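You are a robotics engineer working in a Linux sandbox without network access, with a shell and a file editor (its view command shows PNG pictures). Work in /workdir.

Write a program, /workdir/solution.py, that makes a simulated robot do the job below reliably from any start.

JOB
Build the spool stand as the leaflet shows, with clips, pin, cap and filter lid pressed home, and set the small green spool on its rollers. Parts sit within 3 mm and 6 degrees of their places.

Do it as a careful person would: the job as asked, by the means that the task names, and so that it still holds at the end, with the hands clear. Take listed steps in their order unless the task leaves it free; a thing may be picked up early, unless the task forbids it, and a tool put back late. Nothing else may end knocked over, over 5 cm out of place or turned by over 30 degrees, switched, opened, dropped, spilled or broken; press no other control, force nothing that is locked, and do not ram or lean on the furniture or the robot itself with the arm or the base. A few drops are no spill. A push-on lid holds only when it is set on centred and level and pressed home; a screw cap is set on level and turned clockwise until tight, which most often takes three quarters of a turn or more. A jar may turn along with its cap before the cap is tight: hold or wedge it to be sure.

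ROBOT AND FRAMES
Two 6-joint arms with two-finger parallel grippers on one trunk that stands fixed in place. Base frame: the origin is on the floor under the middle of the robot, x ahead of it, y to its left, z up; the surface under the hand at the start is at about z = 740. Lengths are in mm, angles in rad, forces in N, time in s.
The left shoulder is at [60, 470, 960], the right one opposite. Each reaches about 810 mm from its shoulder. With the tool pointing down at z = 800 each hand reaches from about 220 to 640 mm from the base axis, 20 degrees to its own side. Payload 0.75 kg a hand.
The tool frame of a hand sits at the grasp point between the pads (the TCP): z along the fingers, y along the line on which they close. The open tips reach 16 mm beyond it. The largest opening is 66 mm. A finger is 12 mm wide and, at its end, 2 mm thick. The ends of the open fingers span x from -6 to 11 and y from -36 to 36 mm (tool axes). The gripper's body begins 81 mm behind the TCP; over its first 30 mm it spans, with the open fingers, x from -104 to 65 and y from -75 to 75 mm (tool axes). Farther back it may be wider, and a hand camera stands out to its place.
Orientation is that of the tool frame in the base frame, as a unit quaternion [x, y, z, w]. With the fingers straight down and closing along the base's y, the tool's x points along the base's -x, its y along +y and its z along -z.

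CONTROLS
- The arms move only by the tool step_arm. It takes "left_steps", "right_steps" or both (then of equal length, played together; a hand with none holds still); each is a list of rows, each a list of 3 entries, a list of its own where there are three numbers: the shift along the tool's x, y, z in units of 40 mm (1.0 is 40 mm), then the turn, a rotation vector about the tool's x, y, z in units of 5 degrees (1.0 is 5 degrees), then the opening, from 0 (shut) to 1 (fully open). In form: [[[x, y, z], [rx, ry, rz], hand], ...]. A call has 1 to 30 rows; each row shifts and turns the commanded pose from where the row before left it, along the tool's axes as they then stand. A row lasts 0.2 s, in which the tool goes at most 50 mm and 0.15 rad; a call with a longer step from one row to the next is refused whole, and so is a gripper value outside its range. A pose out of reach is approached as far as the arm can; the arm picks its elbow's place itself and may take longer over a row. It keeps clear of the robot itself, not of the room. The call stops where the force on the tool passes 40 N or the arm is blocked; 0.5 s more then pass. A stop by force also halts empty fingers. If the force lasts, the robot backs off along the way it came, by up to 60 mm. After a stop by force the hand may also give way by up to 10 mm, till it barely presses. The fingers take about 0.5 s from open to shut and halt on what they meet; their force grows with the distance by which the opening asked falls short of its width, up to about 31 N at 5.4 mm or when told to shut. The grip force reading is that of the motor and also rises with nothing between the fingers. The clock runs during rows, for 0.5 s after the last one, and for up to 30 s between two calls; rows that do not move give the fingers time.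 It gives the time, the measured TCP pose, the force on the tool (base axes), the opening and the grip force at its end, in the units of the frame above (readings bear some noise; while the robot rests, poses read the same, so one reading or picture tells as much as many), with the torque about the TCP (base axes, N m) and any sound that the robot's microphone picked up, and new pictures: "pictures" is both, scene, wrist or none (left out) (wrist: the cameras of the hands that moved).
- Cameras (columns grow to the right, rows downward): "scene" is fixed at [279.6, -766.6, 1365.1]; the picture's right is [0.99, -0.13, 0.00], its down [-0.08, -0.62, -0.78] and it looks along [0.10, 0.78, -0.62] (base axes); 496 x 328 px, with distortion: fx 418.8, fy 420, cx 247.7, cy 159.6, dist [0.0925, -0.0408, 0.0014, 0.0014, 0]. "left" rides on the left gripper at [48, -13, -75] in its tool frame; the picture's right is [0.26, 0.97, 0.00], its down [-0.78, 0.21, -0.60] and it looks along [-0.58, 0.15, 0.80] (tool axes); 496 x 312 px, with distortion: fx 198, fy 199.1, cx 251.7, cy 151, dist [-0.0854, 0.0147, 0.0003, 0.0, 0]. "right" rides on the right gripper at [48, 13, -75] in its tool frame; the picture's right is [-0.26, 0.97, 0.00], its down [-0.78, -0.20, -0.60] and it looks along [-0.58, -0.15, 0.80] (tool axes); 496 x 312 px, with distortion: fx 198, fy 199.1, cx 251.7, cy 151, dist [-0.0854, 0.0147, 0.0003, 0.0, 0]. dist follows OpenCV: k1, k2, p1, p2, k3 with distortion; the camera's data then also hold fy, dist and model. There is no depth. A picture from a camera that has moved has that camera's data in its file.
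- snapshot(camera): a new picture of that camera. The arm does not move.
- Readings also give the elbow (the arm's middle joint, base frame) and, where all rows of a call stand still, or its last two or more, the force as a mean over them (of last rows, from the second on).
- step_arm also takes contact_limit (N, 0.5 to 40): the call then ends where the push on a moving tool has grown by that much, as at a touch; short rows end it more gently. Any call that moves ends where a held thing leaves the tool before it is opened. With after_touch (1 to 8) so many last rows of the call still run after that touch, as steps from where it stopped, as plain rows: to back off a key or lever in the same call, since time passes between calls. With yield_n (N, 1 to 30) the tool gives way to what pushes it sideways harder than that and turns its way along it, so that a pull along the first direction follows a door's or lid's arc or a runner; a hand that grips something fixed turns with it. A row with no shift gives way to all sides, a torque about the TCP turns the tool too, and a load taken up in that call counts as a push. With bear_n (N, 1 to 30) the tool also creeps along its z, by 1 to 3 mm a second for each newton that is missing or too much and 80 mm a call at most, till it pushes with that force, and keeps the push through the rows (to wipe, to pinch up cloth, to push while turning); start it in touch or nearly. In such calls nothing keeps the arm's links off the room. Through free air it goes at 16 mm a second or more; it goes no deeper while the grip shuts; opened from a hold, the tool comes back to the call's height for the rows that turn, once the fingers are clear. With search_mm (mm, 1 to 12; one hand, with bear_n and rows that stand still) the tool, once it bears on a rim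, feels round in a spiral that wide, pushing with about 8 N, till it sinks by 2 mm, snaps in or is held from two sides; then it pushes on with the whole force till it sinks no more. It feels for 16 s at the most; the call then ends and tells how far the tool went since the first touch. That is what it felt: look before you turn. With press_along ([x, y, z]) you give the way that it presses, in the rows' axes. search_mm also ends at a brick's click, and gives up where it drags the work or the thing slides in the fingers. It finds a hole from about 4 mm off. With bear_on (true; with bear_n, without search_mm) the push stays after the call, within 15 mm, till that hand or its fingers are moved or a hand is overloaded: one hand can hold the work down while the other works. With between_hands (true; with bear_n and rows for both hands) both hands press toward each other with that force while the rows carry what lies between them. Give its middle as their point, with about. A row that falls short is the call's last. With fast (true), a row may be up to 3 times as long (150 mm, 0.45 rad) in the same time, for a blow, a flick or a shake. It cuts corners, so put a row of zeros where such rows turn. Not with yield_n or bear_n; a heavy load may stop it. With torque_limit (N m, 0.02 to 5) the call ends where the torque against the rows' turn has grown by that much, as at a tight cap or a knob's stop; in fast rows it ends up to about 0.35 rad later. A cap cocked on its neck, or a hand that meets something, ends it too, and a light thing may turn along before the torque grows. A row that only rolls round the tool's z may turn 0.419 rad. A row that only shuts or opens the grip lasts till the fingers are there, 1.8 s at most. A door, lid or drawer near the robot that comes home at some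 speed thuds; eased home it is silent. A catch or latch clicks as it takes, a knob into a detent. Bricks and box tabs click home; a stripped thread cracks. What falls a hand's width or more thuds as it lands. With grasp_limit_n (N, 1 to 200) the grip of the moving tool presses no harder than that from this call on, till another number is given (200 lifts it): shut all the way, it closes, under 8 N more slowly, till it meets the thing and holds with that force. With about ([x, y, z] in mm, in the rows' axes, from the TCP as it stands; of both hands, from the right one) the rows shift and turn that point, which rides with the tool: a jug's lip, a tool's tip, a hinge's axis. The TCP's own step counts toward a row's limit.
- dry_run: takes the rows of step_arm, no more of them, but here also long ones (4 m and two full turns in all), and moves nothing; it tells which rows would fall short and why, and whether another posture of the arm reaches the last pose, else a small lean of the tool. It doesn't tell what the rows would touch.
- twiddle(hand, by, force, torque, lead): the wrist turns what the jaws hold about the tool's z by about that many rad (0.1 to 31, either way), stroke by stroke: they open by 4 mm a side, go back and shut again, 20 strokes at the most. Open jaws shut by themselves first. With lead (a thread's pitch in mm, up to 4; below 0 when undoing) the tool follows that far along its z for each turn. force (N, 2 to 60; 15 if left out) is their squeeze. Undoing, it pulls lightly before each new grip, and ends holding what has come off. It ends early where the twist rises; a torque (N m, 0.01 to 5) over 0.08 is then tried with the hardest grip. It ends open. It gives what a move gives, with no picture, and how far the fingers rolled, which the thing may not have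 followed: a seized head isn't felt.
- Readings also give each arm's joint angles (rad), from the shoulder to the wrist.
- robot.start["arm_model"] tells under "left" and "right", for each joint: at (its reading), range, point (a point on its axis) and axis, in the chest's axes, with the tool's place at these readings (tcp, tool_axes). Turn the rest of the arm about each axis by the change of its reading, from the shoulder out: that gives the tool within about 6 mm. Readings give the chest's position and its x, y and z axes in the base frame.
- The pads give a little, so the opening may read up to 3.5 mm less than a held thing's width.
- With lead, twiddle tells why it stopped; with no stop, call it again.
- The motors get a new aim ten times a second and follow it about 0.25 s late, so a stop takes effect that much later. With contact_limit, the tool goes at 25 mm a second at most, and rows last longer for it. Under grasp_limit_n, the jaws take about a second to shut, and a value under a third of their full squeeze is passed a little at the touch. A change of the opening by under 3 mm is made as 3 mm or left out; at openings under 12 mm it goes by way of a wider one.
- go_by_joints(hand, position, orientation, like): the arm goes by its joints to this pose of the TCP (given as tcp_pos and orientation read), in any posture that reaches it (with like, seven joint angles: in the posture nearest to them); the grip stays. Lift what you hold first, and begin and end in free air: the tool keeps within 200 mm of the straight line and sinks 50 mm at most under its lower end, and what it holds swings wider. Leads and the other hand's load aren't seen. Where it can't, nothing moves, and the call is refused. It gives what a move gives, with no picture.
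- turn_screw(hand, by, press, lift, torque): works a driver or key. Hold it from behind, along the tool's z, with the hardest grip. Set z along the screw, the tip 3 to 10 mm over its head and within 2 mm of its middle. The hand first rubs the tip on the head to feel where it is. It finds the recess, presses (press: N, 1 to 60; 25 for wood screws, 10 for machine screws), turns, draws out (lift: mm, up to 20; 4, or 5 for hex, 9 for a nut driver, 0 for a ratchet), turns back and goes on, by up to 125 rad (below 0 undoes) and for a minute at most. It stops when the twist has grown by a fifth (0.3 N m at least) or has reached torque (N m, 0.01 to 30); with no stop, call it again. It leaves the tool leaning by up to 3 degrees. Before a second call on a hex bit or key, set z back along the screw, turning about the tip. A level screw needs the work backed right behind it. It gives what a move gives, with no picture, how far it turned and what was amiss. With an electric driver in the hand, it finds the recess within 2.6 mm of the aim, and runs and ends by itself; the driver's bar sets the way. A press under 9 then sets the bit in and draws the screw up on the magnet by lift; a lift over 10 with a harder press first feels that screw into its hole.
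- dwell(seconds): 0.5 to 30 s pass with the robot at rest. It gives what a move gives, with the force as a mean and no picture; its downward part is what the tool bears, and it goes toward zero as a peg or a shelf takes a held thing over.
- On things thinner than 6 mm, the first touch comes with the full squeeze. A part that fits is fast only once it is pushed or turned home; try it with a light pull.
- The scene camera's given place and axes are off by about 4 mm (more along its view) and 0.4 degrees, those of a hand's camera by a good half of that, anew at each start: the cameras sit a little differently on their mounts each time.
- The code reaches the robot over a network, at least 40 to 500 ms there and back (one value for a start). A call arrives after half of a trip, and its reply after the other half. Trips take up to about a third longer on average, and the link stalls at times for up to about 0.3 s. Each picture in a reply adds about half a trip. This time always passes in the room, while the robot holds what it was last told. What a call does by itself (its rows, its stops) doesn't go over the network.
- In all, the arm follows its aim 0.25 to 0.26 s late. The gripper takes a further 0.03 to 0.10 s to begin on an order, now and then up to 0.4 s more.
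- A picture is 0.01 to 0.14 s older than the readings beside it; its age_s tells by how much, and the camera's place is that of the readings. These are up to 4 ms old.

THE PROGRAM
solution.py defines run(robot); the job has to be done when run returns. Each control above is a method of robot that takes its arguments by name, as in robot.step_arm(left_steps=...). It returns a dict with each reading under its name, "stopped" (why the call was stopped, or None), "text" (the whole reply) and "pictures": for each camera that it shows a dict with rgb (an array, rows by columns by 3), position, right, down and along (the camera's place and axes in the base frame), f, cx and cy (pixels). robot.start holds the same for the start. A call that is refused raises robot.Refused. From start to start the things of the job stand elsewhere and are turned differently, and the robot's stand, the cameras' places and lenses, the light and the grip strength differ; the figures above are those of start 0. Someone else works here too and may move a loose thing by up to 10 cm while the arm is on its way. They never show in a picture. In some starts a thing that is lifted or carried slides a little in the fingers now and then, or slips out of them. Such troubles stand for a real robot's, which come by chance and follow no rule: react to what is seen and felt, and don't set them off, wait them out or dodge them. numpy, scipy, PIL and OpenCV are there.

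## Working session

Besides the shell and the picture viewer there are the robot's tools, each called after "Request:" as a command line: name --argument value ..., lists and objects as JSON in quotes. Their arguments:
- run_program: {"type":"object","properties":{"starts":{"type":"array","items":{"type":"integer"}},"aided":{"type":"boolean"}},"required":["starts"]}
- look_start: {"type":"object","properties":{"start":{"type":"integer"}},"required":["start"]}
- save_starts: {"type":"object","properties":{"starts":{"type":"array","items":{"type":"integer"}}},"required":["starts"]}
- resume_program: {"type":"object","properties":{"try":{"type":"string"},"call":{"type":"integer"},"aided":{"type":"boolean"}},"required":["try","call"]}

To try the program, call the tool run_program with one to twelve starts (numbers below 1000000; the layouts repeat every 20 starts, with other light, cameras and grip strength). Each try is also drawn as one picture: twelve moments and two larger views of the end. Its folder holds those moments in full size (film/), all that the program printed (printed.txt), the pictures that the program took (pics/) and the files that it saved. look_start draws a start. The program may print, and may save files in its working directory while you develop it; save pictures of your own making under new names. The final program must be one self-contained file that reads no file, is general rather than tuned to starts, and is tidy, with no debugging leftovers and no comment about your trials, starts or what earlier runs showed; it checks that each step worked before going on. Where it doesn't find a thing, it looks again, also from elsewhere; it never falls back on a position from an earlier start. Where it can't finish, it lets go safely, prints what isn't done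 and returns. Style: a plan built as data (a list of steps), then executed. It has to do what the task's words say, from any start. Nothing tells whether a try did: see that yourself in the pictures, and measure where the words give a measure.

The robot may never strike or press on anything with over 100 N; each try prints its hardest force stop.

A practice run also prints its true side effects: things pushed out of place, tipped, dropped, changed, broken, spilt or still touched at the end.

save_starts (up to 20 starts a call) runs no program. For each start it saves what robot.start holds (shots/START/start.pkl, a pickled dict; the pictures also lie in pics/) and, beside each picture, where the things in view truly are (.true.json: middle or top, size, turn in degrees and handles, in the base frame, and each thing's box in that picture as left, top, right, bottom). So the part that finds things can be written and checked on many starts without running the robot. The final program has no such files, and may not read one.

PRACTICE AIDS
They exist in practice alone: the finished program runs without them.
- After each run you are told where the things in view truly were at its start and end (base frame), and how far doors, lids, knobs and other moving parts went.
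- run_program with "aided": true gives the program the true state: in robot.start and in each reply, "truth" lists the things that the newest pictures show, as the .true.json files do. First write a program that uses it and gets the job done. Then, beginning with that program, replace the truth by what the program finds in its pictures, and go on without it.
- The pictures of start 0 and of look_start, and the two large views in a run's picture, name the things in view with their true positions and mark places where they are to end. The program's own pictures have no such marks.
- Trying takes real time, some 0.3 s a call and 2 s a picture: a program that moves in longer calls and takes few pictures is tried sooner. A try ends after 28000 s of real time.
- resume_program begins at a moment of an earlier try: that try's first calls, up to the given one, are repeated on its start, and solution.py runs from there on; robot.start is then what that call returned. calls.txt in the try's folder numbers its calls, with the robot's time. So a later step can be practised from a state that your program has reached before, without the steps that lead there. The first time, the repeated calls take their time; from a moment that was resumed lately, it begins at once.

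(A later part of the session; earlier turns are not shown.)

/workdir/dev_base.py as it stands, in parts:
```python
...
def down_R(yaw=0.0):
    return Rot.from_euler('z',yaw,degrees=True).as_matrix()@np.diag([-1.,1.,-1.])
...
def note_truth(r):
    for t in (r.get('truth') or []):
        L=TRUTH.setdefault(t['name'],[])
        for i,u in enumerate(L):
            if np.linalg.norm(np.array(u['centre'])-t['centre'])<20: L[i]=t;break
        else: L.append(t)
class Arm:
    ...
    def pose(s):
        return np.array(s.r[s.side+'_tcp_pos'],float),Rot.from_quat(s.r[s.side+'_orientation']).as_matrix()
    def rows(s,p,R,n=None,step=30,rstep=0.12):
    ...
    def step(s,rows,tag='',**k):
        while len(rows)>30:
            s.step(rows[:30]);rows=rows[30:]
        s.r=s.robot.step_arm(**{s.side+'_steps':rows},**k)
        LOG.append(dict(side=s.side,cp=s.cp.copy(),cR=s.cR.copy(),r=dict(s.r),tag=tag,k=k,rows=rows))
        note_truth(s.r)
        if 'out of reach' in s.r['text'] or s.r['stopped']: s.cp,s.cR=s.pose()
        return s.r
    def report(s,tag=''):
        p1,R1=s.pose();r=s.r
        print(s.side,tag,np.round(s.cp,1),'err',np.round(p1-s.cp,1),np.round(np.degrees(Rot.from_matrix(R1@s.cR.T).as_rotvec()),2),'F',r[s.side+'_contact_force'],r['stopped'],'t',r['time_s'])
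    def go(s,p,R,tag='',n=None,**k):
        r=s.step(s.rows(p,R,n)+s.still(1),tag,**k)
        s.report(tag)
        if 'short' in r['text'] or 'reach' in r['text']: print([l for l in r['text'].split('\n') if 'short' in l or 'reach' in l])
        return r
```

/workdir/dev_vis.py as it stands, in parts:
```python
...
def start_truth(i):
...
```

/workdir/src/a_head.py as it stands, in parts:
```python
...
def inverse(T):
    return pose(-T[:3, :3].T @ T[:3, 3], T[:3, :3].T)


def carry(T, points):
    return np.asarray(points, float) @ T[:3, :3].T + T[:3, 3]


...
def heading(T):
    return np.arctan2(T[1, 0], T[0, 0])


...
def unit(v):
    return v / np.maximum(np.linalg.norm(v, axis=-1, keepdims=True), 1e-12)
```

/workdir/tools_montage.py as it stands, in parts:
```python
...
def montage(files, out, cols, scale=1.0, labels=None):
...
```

```bash
cd /workdir && cat dev_vis.py tools_montage.py dev_plot.py; cat shots/0/pics/*scene*.true.json 2>/dev/null | head -c 3000; ls shots/0 shots/0/pics
```

```text
import glob,pickle,sys
for f in sorted(glob.glob('/workdir/src/[a-e]*.py')): exec(compile(open(f).read(),f,'exec'))
from tools_montage import montage
np.set_printoptions(suppress=True,precision=2,linewidth=170)
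NAMES={'spool stand base':'base','side cheek':'cheek','spool roller':'roller','filter pot':'pot','filter wad':'wad','guide pulley':'pulley','small green spool':'spool','axle clip':'clip','filter lid':'lid','pulley pin':'pin','pin cap':'cap','spool stand parts tray':'tray','spool stand fittings tray':'tray'}
def true_bodies(things):
    out=[]
    for t in things:
        if t['name'] not in NAMES: continue
        k=NAMES[t['name']];x,y,z=t['centre']
        z={'base':760,'roller':758,'spool':814,'tray':740}.get(k,744)
        out.append((k,flat(x,y,z,t['yaw']*DEG)))
    return out
def start_truth(i):
    T={}
    for c in ['scene','left','right']:
        import json
        for t in json.load(open(f'/workdir/shots/{i%20}/pics/000_{c}.true.json'))['things']: T[(t['name'],tuple(t['centre']))]=t
    B=true_bodies(T.values())
    w=[b for b in B if b[0]=='wad'][0][1];s=[b for b in B if b[0]=='spool'][0][1]
    B.append(('tray',w@shift(10,5,-4)));B.append(('tray',s@shift(1,-60,-74)))
    return B
def dark_mask(view):
    m=(view.rgb.max(2)<0.2).astype(np.uint8)
    m=cv2.morphologyEx(m,cv2.MORPH_OPEN,np.ones((11,11)))
    return cv2.dilate(m,np.ones((9,9)))>0
def overlay(view,items,scale=3,crop=None):
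    im=cv2.resize((view.rgb[...,::-1]*255).astype(np.uint8),None,fx=scale,fy=scale,interpolation=cv2.INTER_CUBIC)
    for e,T in items:
        px=view.project(carry(T,e.points))
        for i,p in enumerate(px):
            good=e.strength is not None and e.strength[i]>0.3 and np.linalg.norm(e.found[i]-p)<0.8
            cv2.circle(im,tuple(np.rint(((p+0.5)*scale-0.5)*8).astype(int)),8,(0,255,0) if good else (0,0,255),-1,cv2.LINE_AA,3)
    im=im[::-1,::-1]
    if crop: im=im[crop[1]*scale:crop[3]*scale,crop[0]*scale:crop[2]*scale]
    return im.copy()
def fit_cam(view,bodies,C,use,reaches=(14,8,4,2,2),prior=1e-3):
    for reach in reaches:
        placed=[(SHAPES[k],inverse(C)@T) for k,T in bodies]
        E=[(i,visible_edges(view,placed,i)) for i,(k,T) in enumerate(bodies) if k in use]
        for i,e in E: find_edges(view,e,placed[i][1],reach)
        for it in range(4):
            H=np.eye(6)*prior;g=np.zeros(6)
            for i,e in E:
                if not len(e.points): continue
                r,seen,sl=edge_misses(view,e,inverse(C)@bodies[i][1])
                J=np.c_[sl,np.cross(seen,sl)];w=e.strength/(1+(r/(0.15*reach))**2)
                H+=J.T@(J*w[:,None]);g+=J.T@(w*r)
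            d=np.linalg.solve(H,g);C=C@inverse(pose(d[:3],d[3:]))
    return C,[(e,inverse(C)@bodies[i][1]) for i,e in E]
from scipy.optimize import least_squares
def fit_dims(shots,maker,dims,use,rounds=(4,3,2,2),free_bodies=(),verbose=True,bias=False):
    """shots: dicts view,bodies,C. maker(d)->dict of shapes. free_bodies: kinds whose xy/yaw may move per shot"""
    keys=list(dims)
    for reach in rounds:
        SHAPES.update(maker(dims));obs=[]
        for si,s in enumerate(shots):
            placed=[(SHAPES[k],inverse(s['C'])@T) for k,T in s['bodies']];s['items']=[]
            for i,(k,T) in enumerate(s['bodies']):
                if k not in use: continue
                e=visible_edges(s['view'],placed,i)
                if len(e.points)<3: continue
                find_edges(s['view'],e,placed[i][1],reach);s['items'].append((e,placed[i][1]))
                U=np.zeros_like(e.points)
                for t in set(e.tags):
                    so=SHAPES[k].solids[t];m=e.tags==t;U[m]=carry(inverse(so.at),e.points[m])/so.half
                obs.append((si,i,k,e,U))
        def pts(sh,e,U):
            P=np.zeros_like(U)
            for t in set(e.tags):
                so=sh.solids[t];m=e.tags==t;P[m]=carry(so.at,U[m]*so.half)
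            return P
        fb={}
        for si,i,k,e,U in obs:
            if k in free_bodies: fb.setdefault((id(shots[si]['bodies']),i),len(fb))
        nd=len(keys);n=nd+6*len(shots)+3*len(fb)
        for it in range(4):
            H=np.eye(n)*1e-3;g=np.zeros(n);S0=maker(dims);Sd=[maker({**dims,q:dims[q]+0.01}) for q in keys];rs=[]
            H[n-3*len(fb):,n-3*len(fb):]+=np.diag([0.3,0.3,100]*len(fb))
            for si,i,k,e,U in obs:
                s=shots[si];T=inverse(s['C'])@s['bodies'][i][1];e.points=pts(S0[k],e,U)
                r,seen,sl=edge_misses(s['view'],e,T);J=np.zeros((len(r),n))
                for a in range(nd): J[:,a]=(sl*((pts(Sd[a][k],e,U)-e.points)@T[:3,:3].T)).sum(1)*100
                J[:,nd+6*si:nd+6*si+6]=np.c_[sl,np.cross(seen,sl)]
                key=(id(s['bodies']),i)
                if key in fb:
                    o=nd+6*len(shots)+3*fb[key];J[:,o]=sl@T[:3,0];J[:,o+1]=sl@T[:3,1];J[:,o+2]=np.cross(seen-T[:3,3],sl)@T[:3,2]
                w=e.strength/(1+(r/(0.15*reach))**2);H+=J.T@(J*w[:,None]);g+=J.T@(w*r);rs.append(r[e.strength>0.5])
            d=np.linalg.solve(H,g)
            for a,q in enumerate(keys): dims[q]+=d[a]
            done=set()
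            for si,s in enumerate(shots):
                s['C']=s['C']@inverse(pose(d[nd+6*si:nd+6*si+3],d[nd+6*si+3:nd+6*si+6]))
                for i,(k,T) in enumerate(s['bodies']):
                    key=(id(s['bodies']),i)
                    if key in fb and key not in done:
                        done.add(key);o=nd+6*len(shots)+3*fb[key];s['bodies'][i]=(k,T@flat(d[o],d[o+1],0,d[o+2]))
        if verbose: print(reach,'mad %.3f'%np.median(np.abs(np.concatenate(rs))),{k:round(float(v),2) for k,v in dims.items()})
    SHAPES.update(maker(dims))
    return dims
def prep(pic):
    v=View(pic);k=0.85/np.percentile(v.rgb.max(2),97);v.rgb*=k;v.hidden=dark_mask(v);v.rgb=v.rgb**2.2;return v
def tool_of(r,s): return pose(r[s+'_tcp_pos'],Rotation.from_quat(r[s+'_orientation']).as_matrix())
def show(view,items,*a,**k):
    import copy
    v=copy.copy(view);v.rgb=np.clip(v.rgb,0,1)**(1/2.2);return overlay(v,items,*a,**k)
def score(view,items):
    r=np.concatenate([edge_misses(view,e,T)[0] for e,T in items if len(e.points)]);s=np.concatenate([e.strength for e,T in items if len(e.points)])
    return np.mean((np.abs(r)<0.5)&(s>0.3)),len(r)
import sys, cv2, numpy as np
def montage(files, out, cols, scale=1.0, labels=None):
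    ims=[cv2.imread(f) if isinstance(f,str) else f for f in files]
    ims=[cv2.resize(i,None,fx=scale,fy=scale,interpolation=cv2.INTER_CUBIC if scale>1 else cv2.INTER_AREA) for i in ims]
    h=max(i.shape[0] for i in ims); w=max(i.shape[1] for i in ims)
    rows=(len(ims)+cols-1)//cols
    M=np.zeros((rows*h,cols*w,3),np.uint8)
    for k,i in enumerate(ims):
        r,c=divmod(k,cols); M[r*h:r*h+i.shape[0],c*w:c*w+i.shape[1]]=i
        t=labels[k] if labels else (files[k].split('/')[-1] if isinstance(files[k],str) else str(k))
        cv2.putText(M,str(t),(c*w+3,r*h+14),0,0.45,(0,255,255),1)
    cv2.imwrite(out,M)
if __name__=='__main__':
    montage(sys.argv[4:],sys.argv[1],int(sys.argv[2]),float(sys.argv[3]))
import cv2,numpy as np
def plots(panels,out,cols=3,w=420,h=260):
    rows=(len(panels)+cols-1)//cols
    M=np.full((rows*h,cols*w,3),255,np.uint8)
    C=[(200,0,0),(0,0,220),(0,150,0),(0,140,220),(160,0,160),(120,120,0),(0,0,0)]
    for k,(title,series) in enumerate(panels):
        oy,ox=(k//cols)*h,(k%cols)*w
        X=np.concatenate([np.asarray(s[0],float) for s in series]);Y=np.concatenate([np.asarray(s[1],float) for s in series])
        x0,x1,y0,y1=X.min(),X.max()+1e-9,Y.min(),Y.max()+1e-9
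        f=lambda x,y:(int(ox+45+(x-x0)/(x1-x0)*(w-55)),int(oy+h-20-(y-y0)/(y1-y0)*(h-40)))
        cv2.rectangle(M,f(x0,y0),f(x1,y1),(200,200,200))
        if y0<0<y1: cv2.line(M,f(x0,0),f(x1,0),(200,200,200))
        for i,s in enumerate(series):
            P=[f(x,y) for x,y in zip(s[0],s[1])]
            for p in P: cv2.circle(M,p,2,C[i%7],-1)
            if len(s)<3:
                for a,b in zip(P,P[1:]): cv2.line(M,a,b,C[i%7])
        for t,p in ((title,(ox+50,oy+14)),('%.3g'%y1,(ox,oy+28)),('%.3g'%y0,(ox,oy+h-20)),('%.3g'%x0,(ox+45,oy+h-5)),('%.3g'%x1,(ox+w-45,oy+h-5))): cv2.putText(M,t,p,0,0.42,(0,0,0))
    cv2.imwrite(out,M)
{"time_s": 0.0, "things": [{"name": "spool stand base", "centre": [432.0, 56.0, 750.0], "size": [245.0, 100.0, 20.0], "yaw": 91.0, "tilt": 0, "foot_top_z": [740.0, 760.0], "box": [239, 112, 295, 179]}, {"name": "side cheek", "centre": [369.0, 394.0, 770.0], "size": [99.0, 8.0, 52.0], "yaw": -84.0, "tilt": 0, "foot_top_z": [744.0, 796.0], "box": [223, 59, 230, 80]}, {"name": "spool roller", "centre": [399.0, 308.0, 758.0], "size": [28.0, 28.0, 80.0], "yaw": -84.0, "tilt": 90, "foot_top_z": [743.0, 773.0], "box": [226, 85, 253, 97]}, {"name": "side cheek", "centre": [428.0, 401.0, 770.0], "size": [99.0, 8.0, 52.0], "yaw": -84.0, "tilt": 0, "foot_top_z": [744.0, 796.0]}, {"name": "spool roller", "centre": [405.0, 253.0, 758.0], "size": [28.0, 28.0, 80.0], "yaw": -84.0, "tilt": 90, "foot_top_z": [743.0, 773.0], "box": [230, 95, 251, 106]}, {"name": "filter pot", "centre": [434.0, -185.0, 761.0], "size": [30.0, 30.0, 34.0], "yaw": -75.0, "tilt": 0, "foot_top_z": [744.0, 778.0], "box": [277, 198, 294, 220]}, {"name": "filter wad", "centre": [452.0, -252.0, 759.0], "size": [22.0, 22.0, 30.0], "yaw": -75.0, "tilt": 0, "foot_top_z": [744.0, 774.0],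 "box": [295, 225, 308, 244]}, {"name": "guide pulley", "centre": [525.0, -233.0, 751.0], "size": [32.0, 32.0, 14.0], "yaw": -75.0, "tilt": 0, "foot_top_z": [744.0, 758.0], "box": [327, 218, 345, 235]}, {"name": "small green spool", "centre": [519.0, 357.0, 814.0], "size": [140.0, 45.0, 140.0], "yaw": -84.0, "tilt": 1, "foot_top_z": [742.0, 886.0], "box": [265, 38, 294, 88]}, {"name": "axle clip", "centre": [360.0, -199.0, 756.0], "size": [18.0, 14.0, 24.0], "yaw": -75.0, "tilt": 0, "foot_top_z": [744.0, 768.0], "box": [245, 211, 255, 224]}, {"name": "axle clip", "centre": [374.0, -252.0, 756.0], "size": [18.0, 14.0, 24.0], "yaw": -75.0, "tilt": 0, "foot_top_z": [744.0, 768.0], "box": [256, 231, 267, 245]}, {"name": "axle clip", "centre": [388.0, -305.0, 756.0], "size": [18.0, 14.0, 24.0], "yaw": -75.0, "tilt": 0, "foot_top_z": [744.0, 768.0], "box": [268, 252, 279, 267]}, {"name": "axle clip", "centre": [402.0, -358.0, 756.0], "size": [18.0, 14.0, 24.0], "yaw": -75.0, "tilt": 0, "foot_top_z": [744.0, 768.0], "box": [281, 277, 293, 294]}, {"name": "filter lid", "centre": [471.0, -325.0, 752.0], "size": [36.0, 36.0, 16.0], "yaw": -75.0, "tilt": 0, "foot_top_z": [744.0, 760.0], "box": [311, 257, 332, 280]}, {"name": "pulley pin", "centre": [507.0, -166.0, 764.0], "size": [8.0, 8.0, 40.0], "yaw": -75.0, "tilt": 0, "foot_top_z": [744.0, 784.0], "box": [316, 190, 322, 203]}, {"name": "pin cap", "centre": [543.0, -306.0, 751.0], "size": [16.0, 16.0, 15.0], "yaw": -75.0, "tilt": 0, "foot_top_z": [744.0, 759.0], "box": [353, 249, 363, 262]}]}shots/0:
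pics
start.pkl

shots/0/pics:
000_left.json
000_left.png
000_left.true.json
000_right.json
000_right.png
000_right.true.json
000_scene.json
000_scene.png
000_scene.true.json
```

View /workdir/start0/pics/000_scene.png

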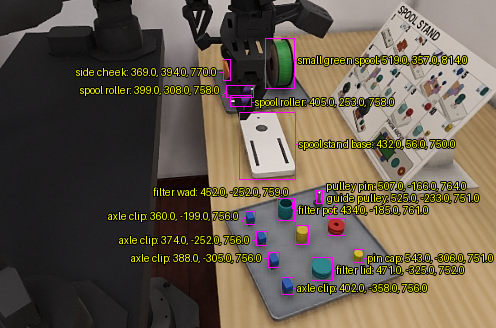

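```bash
cd /workdir && ls runs/008_start114 runs/008_start114/pics | head -80; cat solution.py | tail -40; python -c "
from tools_montage import montage
montage(['start0/pics/000_left.png','start0/pics/000_right.png'],'tmp/a.png',2,1.6)"; cat tmp/fing.py
```

```text
runs/008_start114:
calls.txt
film
film.png
log.pkl
pics
printed.txt
solution.py

runs/008_start114/pics:
000_left.json
000_left.png
000_right.json
000_right.png
000_scene.json
000_scene.png
004_right.json
004_right.png
005_right.json
005_right.png
008_right.json
008_right.png
009_right.json
009_right.png
012_right.json
012_right.png
013_right.json
013_right.png
016_right.json
016_right.png
017_right.json
017_right.png
020_right.json
020_right.png
021_right.json
021_right.png
024_right.json
024_right.png
025_right.json
025_right.png
028_right.json
028_right.png
029_right.json
029_right.png
031_right.json
031_right.png
033_right.json
033_right.png
036_right.json
036_right.png
037_right.json
037_right.png
040_right.json
040_right.png
041_right.json
041_right.png
042_right.json
042_right.png
044_right.json
044_right.png
045_right.json
045_right.png
046_right.json
046_right.png
050_right.json
050_right.png
052_right.json
052_right.png
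055_right.json
055_right.png
056_right.json
056_right.png
059_right.json
059_right.png
060_right.json
060_right.png
063_right.json
063_right.png
064_right.json
064_right.png
    r=np.hypot(w[0],w[1]);d=np.linalg.norm(w)
    if d>UPPER+FORE-0.5: return None
    az=np.arctan2(w[1],w[0])
    a=np.arccos((UPPER**2+d*d-FORE**2)/(2*UPPER*d));b=np.arccos((FORE**2+d*d-UPPER**2)/(2*FORE*d))
    t=np.arctan2(r,w[2]);q1=t-a-BEND;q2=t+b-q1
    M=(_Rz(az)@_Ry(q1+q2)).T@R
    q4=np.arccos(np.clip(M[2,2],-1,1));q3=np.arctan2(M[1,2],M[0,2]);q5=np.arctan2(M[2,1],-M[2,0])
    return np.array([g*az,q1,q2,g*q3,q4,g*q5])
def ok(side,p,R,m=0.03):
    q=ik(side,p,R)
    return q is not None and (q>LIM[:,0]+m).all() and (q<LIM[:,1]-m).all()
def run(robot):
    L=Arm(robot,'left');Rr=Arm(robot,'right');note_truth(robot.start)
    T=lambda n:sorted([np.array(t['centre']) for t in TRUTH[n]],key=lambda c:c[0]+c[1]*0.3)
    b=T('spool stand base')[0];rng=np.random.default_rng(1)
    L.go([300,400,1000],down_R(0))
    for arm,sg,tr in ((Rr,1,T('filter wad')[0]),(L,-1,T('spool roller')[0])):
        n=0
        while n<26:
            c=b+rng.uniform(-50,50,3)*[1,1,0] if n<18 else tr+rng.uniform(-30,30,3)*[1,1,0]
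            d=c-shoulder(arm.side);az=np.degrees(np.arctan2(d[1],d[0]))
            yaw=az+rng.uniform(-75,75);tilt=rng.uniform(-5,25)
            if n>=18 and arm is L: yaw=rng.uniform(-100,0);tilt=rng.uniform(0,10)
            R=rot('z',yaw)@rot('y',-tilt)@down_R(0)
            cam=np.array([48,13*sg,-75.])
            p=c+R@cam/np.linalg.norm(cam)*rng.uniform(70,160)
            if p[2]<(800 if n<18 else 840) or not ok(arm.side,p,R,0.08) or not ok(arm.side,p+[0,0,25],R) or abs(ik(arm.side,p,R)[4])<0.5 or abs(ik(arm.side,p,R)[3])>1: continue
            n+=1
            if n%2: arm.step(arm.rows(arm.cp+[0,0,25],arm.cR)+arm.rows(p+[0,0,25],R))
            arm.step(arm.rows(p,R)+arm.still(2),pictures='wrist',tag='cal')
            if n==18:
                R=rot('z',sg*45)@down_R(0)
                arm.go(b+[-30,-sg*30,60],R)
                for o in (45,30,15,8,0):
                    arm.open=o/66;arm.step(arm.still(5),pictures='wrist',tag='fing')
                arm.open=1.0;arm.step(arm.still(5),pictures='wrist',tag='fing')
                arm.go(arm.cp+[0,0,80],R)
        arm.go([330,-sg*350,1000],down_R(0))
    for l in LOG: l['r'].pop('truth',None)
    save()
exec(open('dev_vis.py').read())
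def line_fit(v,p0,p1,sign,reach):
    for re in (reach,2,1.5):
        t=unit(p1-p0);n=t[::-1]*(1,-1)*sign;N=max(5,int(np.linalg.norm(p1-p0)))
        px=p0+np.linspace(0,1,N)[:,None]*(p1-p0)
        e=Edges(v.rays(px)*100,np.tile(n,(N,1)),np.tile(unit(np.ones(3)),(N,1)),np.ones(N,bool));find_edges(v,e,np.eye(4),re)
        r=((e.found-px)*n).sum(1);s=np.linspace(0,1,N);w=e.strength+1e-6
        c=np.array([0,np.median(r)])
        for k in range(6): c=np.polyfit(s,r,1,w=w/(1+((r-np.polyval(c,s))/0.5)**2))
        p0,p1=p0+n*c[1],p1+n*(c[0]+c[1])
    return np.cross(*v.rays(np.array([p0,p1])))
OUT=[]
for st in (114,212,317):
 for side in ('left','right'):
  Lg=[l for l in pickle.load(open(f'runs/008_start{st}/log.pkl','rb')) if l['tag']=='fing' and l['side']==side]
  mnt={(114,'left'):[-0.7,1.55,0.25],(114,'right'):[2.26,1.13,-0.77],(212,'left'):[3.23,1.73,-2.85],(212,'right'):[0,2.9,1.6],(317,'left'):[-0.85,-1.7,0.54],(317,'right'):[0.84,0.35,2.6]}[st,side]
  for sg in (-1,1):
    R={'A':[],'B':[]}
    for i in (5,0,1,2,3):
        r=Lg[i]['r'];v=prep(r['pictures'][side]);v.hidden[:]=False;M=inverse(tool_of(r,side))@v.reported;M[:3,3]+=mnt;o=r[side+'_opening']
        P=np.array([[11.2,-0.3,11.3],[3.4,-0.6,9.8],[-18.6,5.5,-58],[22,17,-35]]);P[:,1]=(P[:,1]+o/2)*sg
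        A,B,C,D=P;pr=lambda p:v.project(carry(inverse(M),p))
        l1=line_fit(v,pr(B+0.06*(C-B)),pr(B+0.3*(C-B)),sg,6);l2=line_fit(v,pr(A+0.25*(B-A)),pr(A+0.75*(B-A)),sg,5);l3=line_fit(v,pr(A+0.1*(D-A)),pr(A+0.5*(D-A)),-sg,6)
        for k,d in (('A',np.cross(l2,l3)),('B',np.cross(l1,l2))):
            d=unit(d*np.sign(d[2]));R[k].append((M[:3,3]-Y*sg*o/2,M[:3,:3]@d))
    for k,rs in R.items():
        A=sum(np.eye(3)-np.outer(d,d) for o,d in rs);b=sum((np.eye(3)-np.outer(d,d))@o for o,d in rs);P=np.linalg.solve(A,b)
        if k=='A': print(st,side,sg,k,P,np.round([np.linalg.norm(np.cross(P-o,d)) for o,d in rs],1),'at z=16:',np.array([(o+d*(16-o[2])/d[2])[:2] for o,d in rs]).T.round(1).tolist())
```

View /workdir/tmp/a.png

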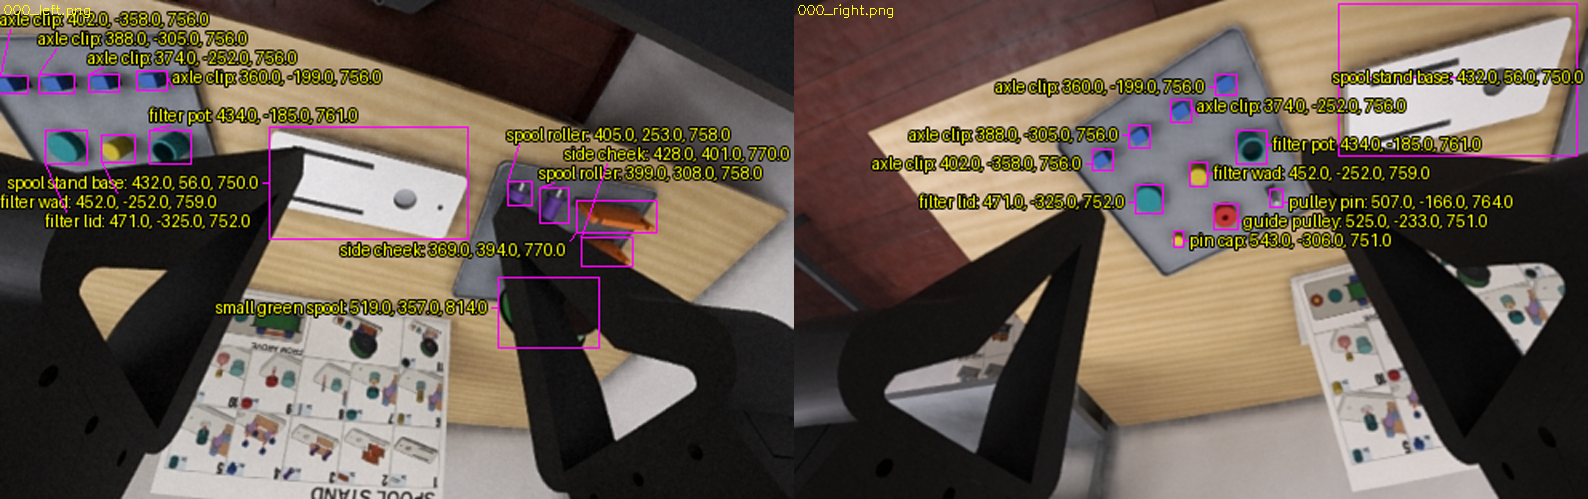

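```bash
cd /workdir && python -c "
import pickle,cv2,numpy as np
from tools_montage import montage
ims=[];lab=[]
for i in range(20):
    s=pickle.load(open(f'shots/{i}/start.pkl','rb'))
    c='right' if i%2 else 'left'
    ims.append(np.ascontiguousarray(s['pictures'][c]['rgb'][::-1,::-1,::-1]));lab.append(f'{i}{c}')
montage(ims,'tmp/a.png',4,0.9,lab)
print(s.keys(), s['pictures']['left'].keys())
"
```

```text
dict_keys(['stopped', 'text', 'time_s', 'left_tcp_pos', 'left_orientation', 'left_contact_force', 'left_torque', 'left_opening', 'left_finger_force', 'left_joint angles', 'left_elbow', 'right_tcp_pos', 'right_orientation', 'right_contact_force', 'right_torque', 'right_opening', 'right_finger_force', 'right_joint angles', 'right_elbow', 'chest position', 'chest axes', 'pictures', 'arm_model']) dict_keys(['position', 'right', 'down', 'along', 'f', 'cx', 'cy', 'fy', 'dist', 'model', 'age_s', 'rgb'])
```

View /workdir/tmp/a.png

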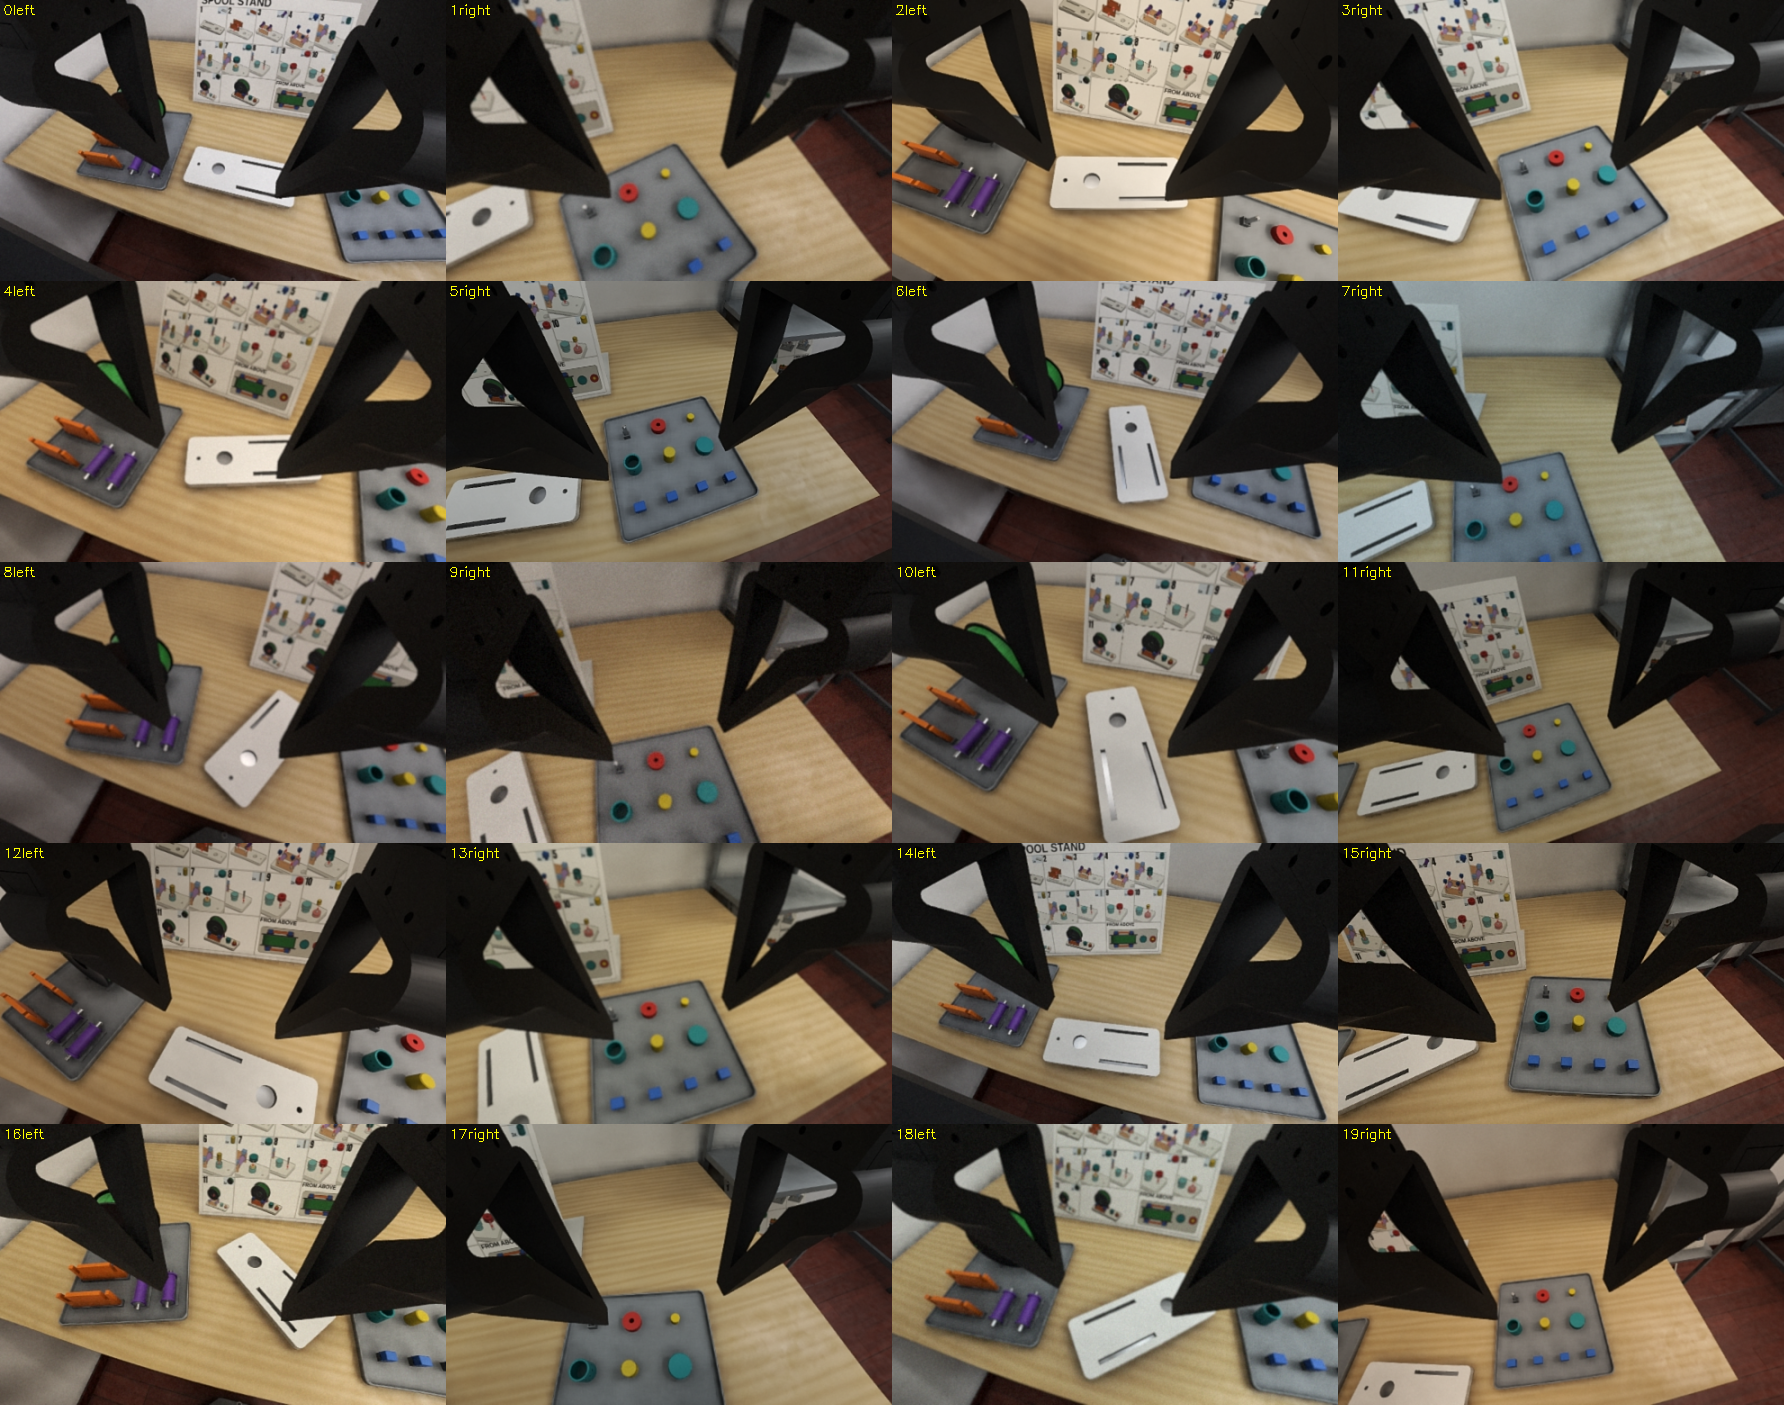

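```bash
cd /workdir && cat > tmp/t.py <<'E'
exec(open('dev_vis.py').read())
ims=[]
for st,side in ((317,'right'),):
  Lg=[l for l in pickle.load(open(f'runs/008_start{st}/log.pkl','rb')) if l['tag']=='fing' and l['side']==side]
  for i in (5,1,3,4):
    r=Lg[i]['r'];im=r['pictures'][side]['rgb'][...,::-1]/255
    im=(im**0.5*255).astype(np.uint8)
    im=cv2.resize(im,None,fx=2,fy=2,interpolation=cv2.INTER_CUBIC)
    for x in range(0,496,50): cv2.putText(im,str(x),(x*2,10),0,0.35,(0,0,255));cv2.line(im,(x*2,10),(x*2,18),(0,0,255))
    for y in range(0,312,50): cv2.putText(im,str(y),(0,y*2),0,0.35,(0,0,255));cv2.line(im,(20,y*2),(28,y*2),(0,0,255))
    ims.append(im);print(r[side+'_opening'])
montage(ims,'tmp/a.png',2,1)
E
python tmp/t.py
```

```text
65.9
30.0
8.1
0.0
```

View /workdir/tmp/a.png

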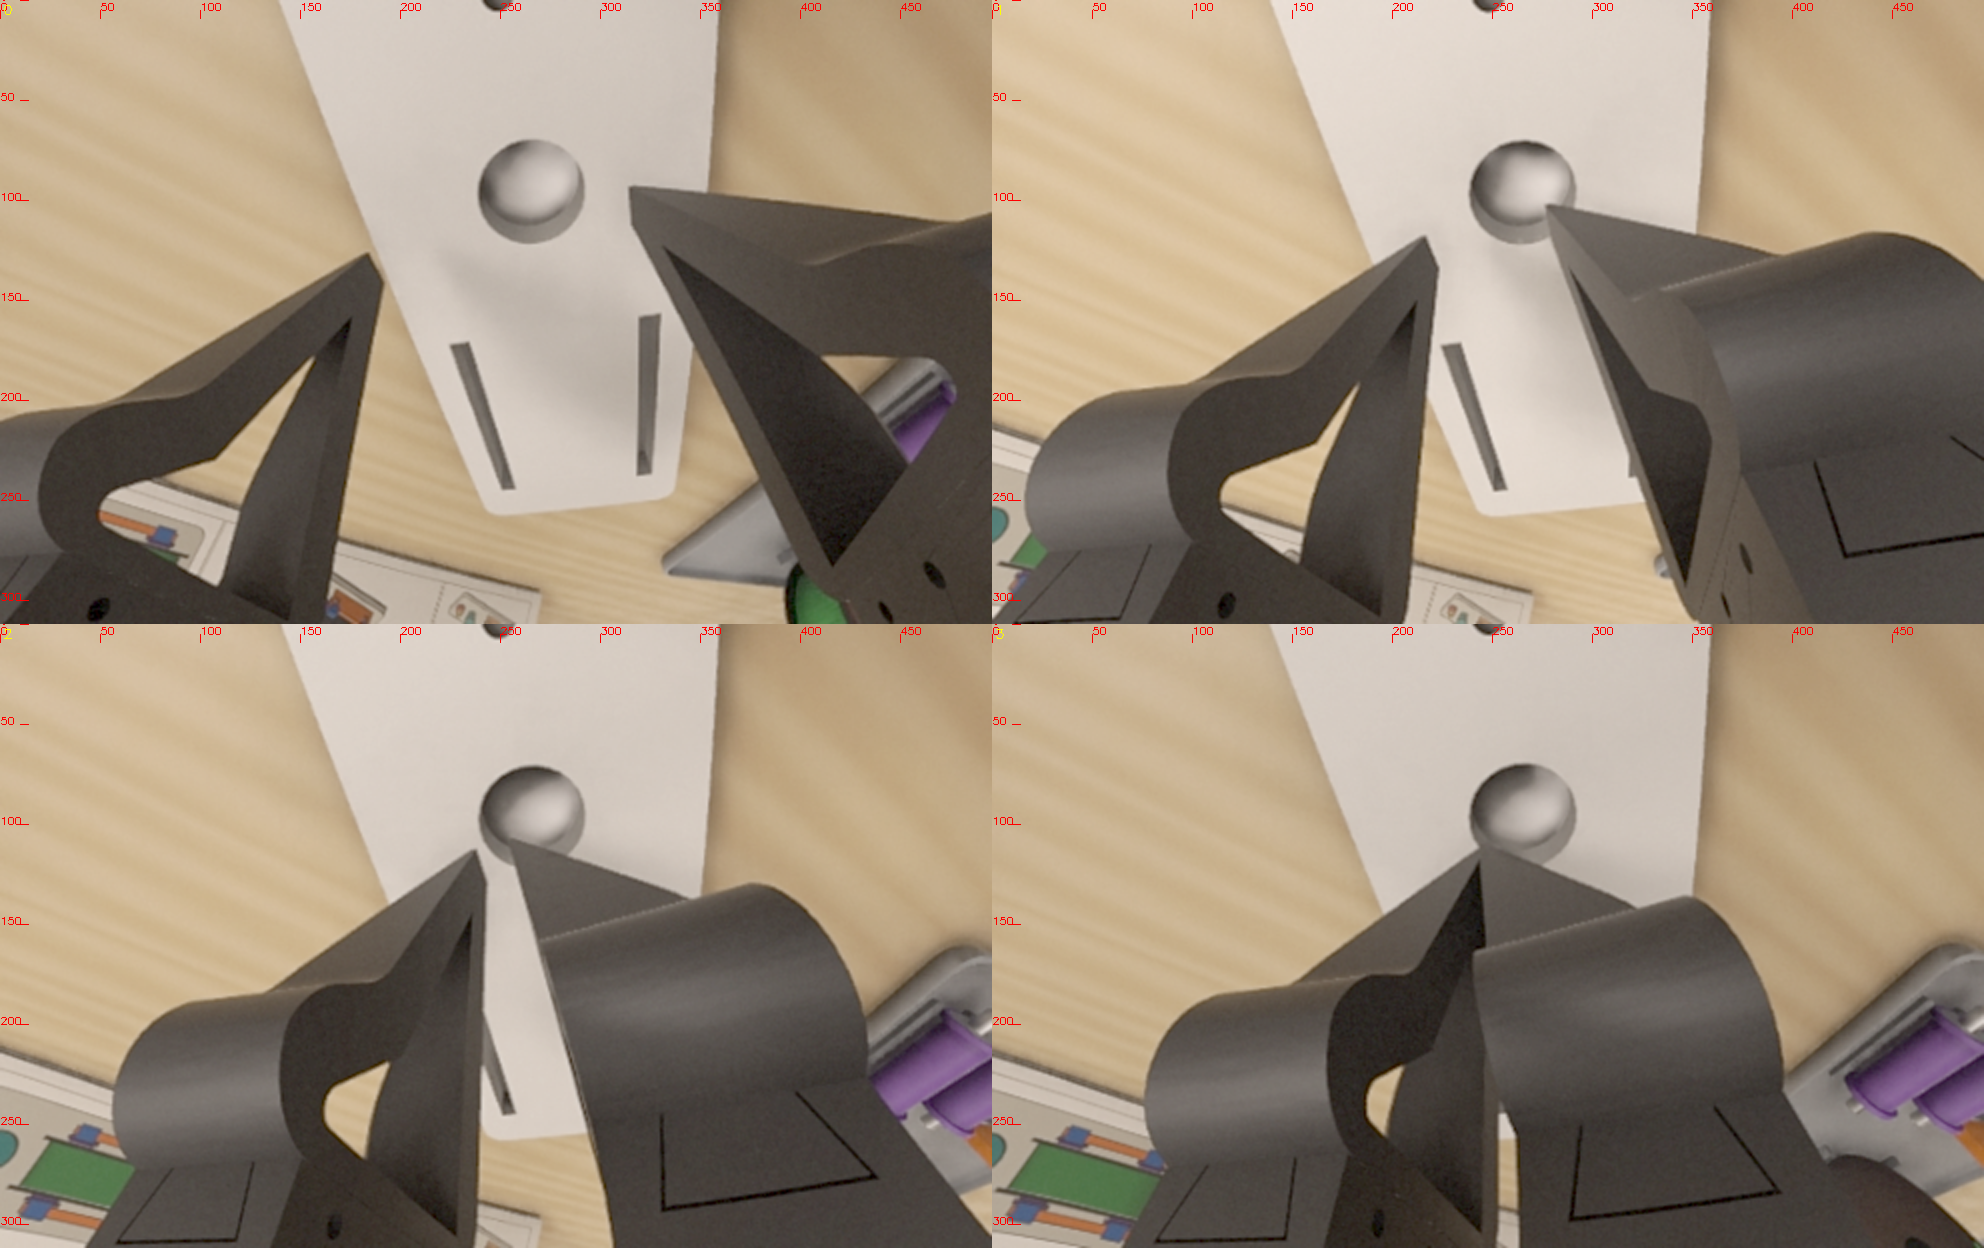

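```bash
cd /workdir && cat > tmp/reach.py <<'E'
exec(open('dev_vis.py').read())
from scipy.spatial import ConvexHull
SH={'L':np.array([60,470.]),'R':np.array([60,-470.])}
REACH=590
def lean(side,p,dirs):
    d=p-SH[side];best=np.full(len(p),60.)
    for u in dirs:
        if u is None: u=unit(d)
        for l in np.arange(45,-1,-1.5):
            okk=np.linalg.norm(d-200*np.sin(l*DEG)*u,axis=1)<REACH
            best=np.where(okk,np.minimum(best,l),best)
    return best
for i in range(20):
    B=start_truth(i);base=[T for k,T in B if k=='base'][0];trays=[T for k,T in B if k=='tray']
    cor=lambda T,a,b:carry(T,[[a,b,0],[a,-b,0],[-a,b,0],[-a,-b,0]])[:,:2]
    H=ConvexHull(np.vstack([cor(T,125,125) for T in trays]+[cor(base,122,50)])).equations
    G=np.array(np.meshgrid(np.arange(300,520,8.),np.arange(-150,200,8.),np.arange(0,360,10)*DEG)).reshape(3,-1).T
    ux=np.c_[np.cos(G[:,2]),np.sin(G[:,2])];uy=ux[:,::-1]*(-1,1);at=lambda a,b:G[:,:2]+a*ux+b*uy
    ok=np.ones(len(G),bool)
    for a in np.linspace(-120,120,9):
        for b in (-48,0,48):
            p=at(a,b);ok&=(p@H[:,:2].T+H[:,2]<12).all(1)&(p[:,0]<560)
            for T in trays: ok&=np.abs(carry(inverse(T),np.c_[p,0*p[:,0]])[:,:2]).max(1)>125+12
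    G=G[ok];ux=ux[ok];uy=uy[ok]
    ch=np.max([lean('L',at(-47.5,s*34),[ux,-ux]) for s in (1,-1)],0)
    ro=np.max([lean('L',at(-47.5+s*38,0),[None]) for s in (1,-1)],0)
    cl=np.max([lean('R',at(-47.5+s*38,t*34),[ux,-ux,uy,-uy]) for s in (1,-1) for t in (1,-1)],0)
    po=lean('R',at(51.5,0),[None]);pi=lean('R',at(100.5,0),[None]);sp=lean('L',at(-47.5,0),[ux,-ux])
    c1=np.max([ch,ro,cl,po,pi],0);k=np.argmin(c1+0.05*(ch+ro+cl+po+pi))
    c2=np.max([cl,po,pi,sp*0.4],0);j=np.argmin(c2+0.05*(cl+po+pi))
    f=lambda k:'(%3.0f %4.0f %3.0f) ch %2.0f ro %2.0f cl %2.0f pot %2.0f pin %2.0f sp %2.0f'%(*G[k,:2],G[k,2]/DEG,ch[k],ro[k],cl[k],po[k],pi[k],sp[k])
    print(i,'base (%3.0f %4.0f %4.0f)'%(*base[:2,3],heading(base)/DEG),'| one',f(k),'| B',f(j))
E
python tmp/reach.py
```

```text
0 base (432   56   91) | one (428  -14 340) ch  0 ro  3 cl  9 pot  4 pin 10 sp  0 | B (420  -46   0) ch 30 ro 10 cl  0 pot  2 pin 10 sp  9
1 base (476  100  -74) | one (380   -6   0) ch  0 ro  0 cl  0 pot  2 pin 10 sp  0 | B (388  -30  10) ch 32 ro  2 cl  0 pot  0 pin 10 sp  0
2 base (427   53  108) | one (348  -46 340) ch  0 ro  0 cl  0 pot  0 pin  0 sp  0 | B (340  -70   0) ch 30 ro  4 cl  0 pot  0 pin  0 sp  0
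3 base (486   37   67) | one (420  -14 330) ch  0 ro  2 cl  8 pot  2 pin  4 sp  0 | B (420  -14 330) ch  0 ro  2 cl  8 pot  2 pin  4 sp  0
4 base (482   -9  106) | one (364  -62 270) ch  2 ro  4 cl  3 pot  0 pin  0 sp  0 | B (428  -70 310) ch  8 ro 16 cl  2 pot  0 pin  0 sp  6
5 base (409  137  -95) | one (412   26   0) ch  0 ro  0 cl 15 pot 15 pin 26 sp  0 | B (412   26   0) ch  0 ro  0 cl 15 pot 15 pin 26 sp  0
6 base (450   57   21) | one (436  -14   0) ch 14 ro  6 cl  9 pot 10 pin 21 sp  0 | B (436  -14   0) ch 14 ro  6 cl  9 pot 10 pin 21 sp  0
7 base (428   -7  112) | one (332  -46 280) ch  0 ro  0 cl  2 pot  0 pin  0 sp  0 | B (404  -54 340) ch  9 ro  9 cl  0 pot  0 pin  0 sp  0
8 base (447   13  153) | one (428  -22 330) ch  0 ro  4 cl  8 pot  2 pin  4 sp  0 | B (420  -62   0) ch 60 ro 15 cl  0 pot  0 pin  8 sp 18
9 base (422   25   23) | one (388  -22 340) ch  0 ro  0 cl  0 pot  0 pin  2 sp  0 | B (380  -54   0) ch 24 ro  6 cl  0 pot  0 pin  2 sp  2
10 base (416   19   26) | one (324  -54 270) ch  0 ro  0 cl  0 pot  0 pin  0 sp  0 | B (324  -54 270) ch  0 ro  0 cl  0 pot  0 pin  0 sp  0
11 base (473   44  -91) | one (436  -22   0) ch 18 ro  8 cl  6 pot  9 pin 20 sp  2 | B (436  -38   0) ch 28 ro 10 cl  2 pot  6 pin 16 sp  9
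12 base (341  -16  -98) | one (308  -46 270) ch  0 ro  0 cl  0 pot  0 pin  0 sp  0 | B (380  -70 320) ch  3 ro  9 cl  0 pot  0 pin  0 sp  0
13 base (405   -4 -166) | one (396  -22 340) ch  0 ro  0 cl  2 pot  0 pin  3 sp  0 | B (396  -46 350) ch 10 ro  6 cl  0 pot  0 pin  3 sp  0
14 base (344   90   96) | one (396  -22 350) ch  0 ro  0 cl  0 pot  0 pin  8 sp  0 | B (388  -46   0) ch 21 ro  6 cl  0 pot  0 pin  4 sp  0
15 base (466   52  -74) | one (420  -30 320) ch  0 ro  6 cl  6 pot  0 pin  0 sp  0 | B (428  -46 330) ch  6 ro 10 cl  2 pot  0 pin  0 sp  2
16 base (484   33   47) | one (436   10 320) ch  0 ro  0 cl 20 pot  6 pin  8 sp  0 | B (428   18 130) ch 14 ro 24 cl 16 pot 10 pin 15 sp 12
17 base (396   18 -140) | one (324  -54 270) ch  0 ro  0 cl  0 pot  0 pin  0 sp  0 | B (372  -70 310) ch  0 ro  8 cl  0 pot  0 pin  0 sp  0
18 base (429   -9  -52) | one (420  -38 310) ch  0 ro  8 cl  9 pot  0 pin  0 sp  0 | B (436  -46 320) ch  4 ro 12 cl  4 pot  0 pin  0 sp  2
19 base (333   90   81) | one (380  -22   0) ch  3 ro  0 cl  0 pot  0 pin  8 sp  0 | B (380  -22   0) ch  3 ro  0 cl  0 pot  0 pin  8 sp  0
```

```bash
cd /workdir && cat dev_base.py dev_kin.py - > solution.py <<'E'
def run(robot):
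    L=Arm(robot,'left');note_truth(robot.start)
    L.open=0.0
    R=down_R(-30)
    L.go([345,130,900],R)
    L.go([345,130,790],R,pictures='both')
    L.step(L.rows([345,130,735],R,n=14),contact_limit=8);L.report('touch')
    z=L.pose()[0][2]
    L.go([345,130,z+18],R)
    L.go([345,130,z+6],R,pictures='both')
    for x in (380,420,460,500):
        L.go([x,130,z+6],R,n=4,pictures='both')
    L.go([480,130,900],R,pictures='both')
E
```

```text
(no output)
```

Request:
run_program --starts '[0]' --aided true

```text
start 0: the program ran to its end; ended at 20 s after 10 calls; force stops 0; side effects: none; picture: runs/009_start0/film.png
truly, at the start (base frame, mm): spool stand base middle [432.0, 56.0, 750.0], turned 91.0 degrees; side cheek middle [369.0, 394.0, 770.0], turned -84.0 degrees; spool roller middle [399.0, 308.0, 758.0], turned -84.0 degrees; side cheek middle [428.0, 401.0, 770.0], turned -84.0 degrees; spool roller middle [405.0, 253.0, 758.0], turned -84.0 degrees; filter pot middle [434.0, -185.0, 761.0], turned -75.0 degrees; filter wad middle [452.0, -252.0, 759.0], turned -75.0 degrees; guide pulley middle [525.0, -233.0, 751.0], turned -75.0 degrees; small green spool middle [519.0, 357.0, 814.0], turned -84.0 degrees; axle clip middle [360.0, -199.0, 756.0], turned -75.0 degrees; axle clip middle [374.0, -252.0, 756.0], turned -75.0 degrees; axle clip middle [388.0, -305.0, 756.0], turned -75.0 degrees; axle clip middle [402.0, -358.0, 756.0], turned -75.0 degrees; filter lid middle [471.0, -325.0, 752.0], turned -75.0 degrees; pulley pin middle [507.0, -166.0, 764.0], turned -75.0 degrees; pin cap middle [543.0, -306.0, 751.0], turned -75.0 degrees
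truly, at the end (base frame, mm): spool stand base middle [501.0, 27.0, 750.0], turned 62.0 degrees; side cheek middle [369.0, 394.0, 770.0], turned -84.0 degrees; spool roller middle [399.0, 308.0, 758.0], turned -84.0 degrees; spool roller middle [405.0, 253.0, 758.0], turned -84.0 degrees; filter pot middle [434.0, -185.0, 761.0], turned -75.0 degrees; filter wad middle [452.0, -252.0, 759.0], turned -75.0 degrees; guide pulley middle [525.0, -233.0, 751.0], turned -75.0 degrees; small green spool middle [519.0, 357.0, 814.0], turned -84.0 degrees; axle clip middle [360.0, -199.0, 756.0], turned -75.0 degrees; axle clip middle [374.0, -252.0, 756.0], turned -75.0 degrees; axle clip middle [388.0, -305.0, 756.0], turned -75.0 degrees; axle clip middle [402.0, -358.0, 756.0], turned -75.0 degrees; filter lid middle [471.0, -325.0, 752.0], turned -75.0 degrees; pulley pin middle [507.0, -166.0, 764.0], turned -75.0 degrees; pin cap middle [543.0, -306.0, 751.0], turned -75.0 degrees; spool stand parts tray middle [459.0, 349.0, 746.0], turned -84.0 degrees
left  [345. 130. 900.] err [-1.  -1.8  3.4] [-0.25 -0.05  0.34] F [1.8, -1.1, 1.6] None t 2.0
left  [345. 130. 790.] err [ 0.5 -2.5  5.7] [-0.59 -0.43  0.45] F [-0.4, -0.9, 2.7] None t 3.8
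left touch [346.4 127.  755.5] err [0. 0. 0.] [0. 0. 0.] F [2.3, -3.6, -0.4] stopped in row 13 (left hand): the force on the tool changed by as much as was asked; the commanded pose now lies on the row's line, as far along as the tool got t 7.3
left  [345.  130.  773.5] err [-3.6  1.2 -5.7] [ 0.46  0.83 -0.6 ] F [5.6, -7.4, -5.4] None t 8.5
left  [345.  130.  761.5] err [-1.1 -1.6  5.6] [-0.3  0.2 -0.6] F [-1.3, -1.6, 3.2] None t 9.6
left  [380.  130.  761.5] err [-7.3  1.   2.5] [ 0.38  0.97 -0.85] F [-9.4, 8.4, 5.5] None t 11.4
left  [420.  130.  761.5] err [-19.1  -6.5   3.3] [ 0.64  1.96 -1.47] F [-18.7, 11.8, 12.3] None t 13.3
left  [460.  130.  761.5] err [-14.6 -10.4   3.4] [ 0.02  1.42 -1.47] F [-14.7, 6.8, 7.5] None t 15.3
left  [500.  130.  761.5] err [-13.3 -11.6   2.3] [ 0.02  1.42 -1.47] F [-16.3, 7.7, 7.2] None t 17.2
left  [480. 130. 900.] err [ -1.5   3.9 -16.6] [ 1.18  2.18 -0.38] F [2.6, -1.1, -4.7] None t 19.3
```

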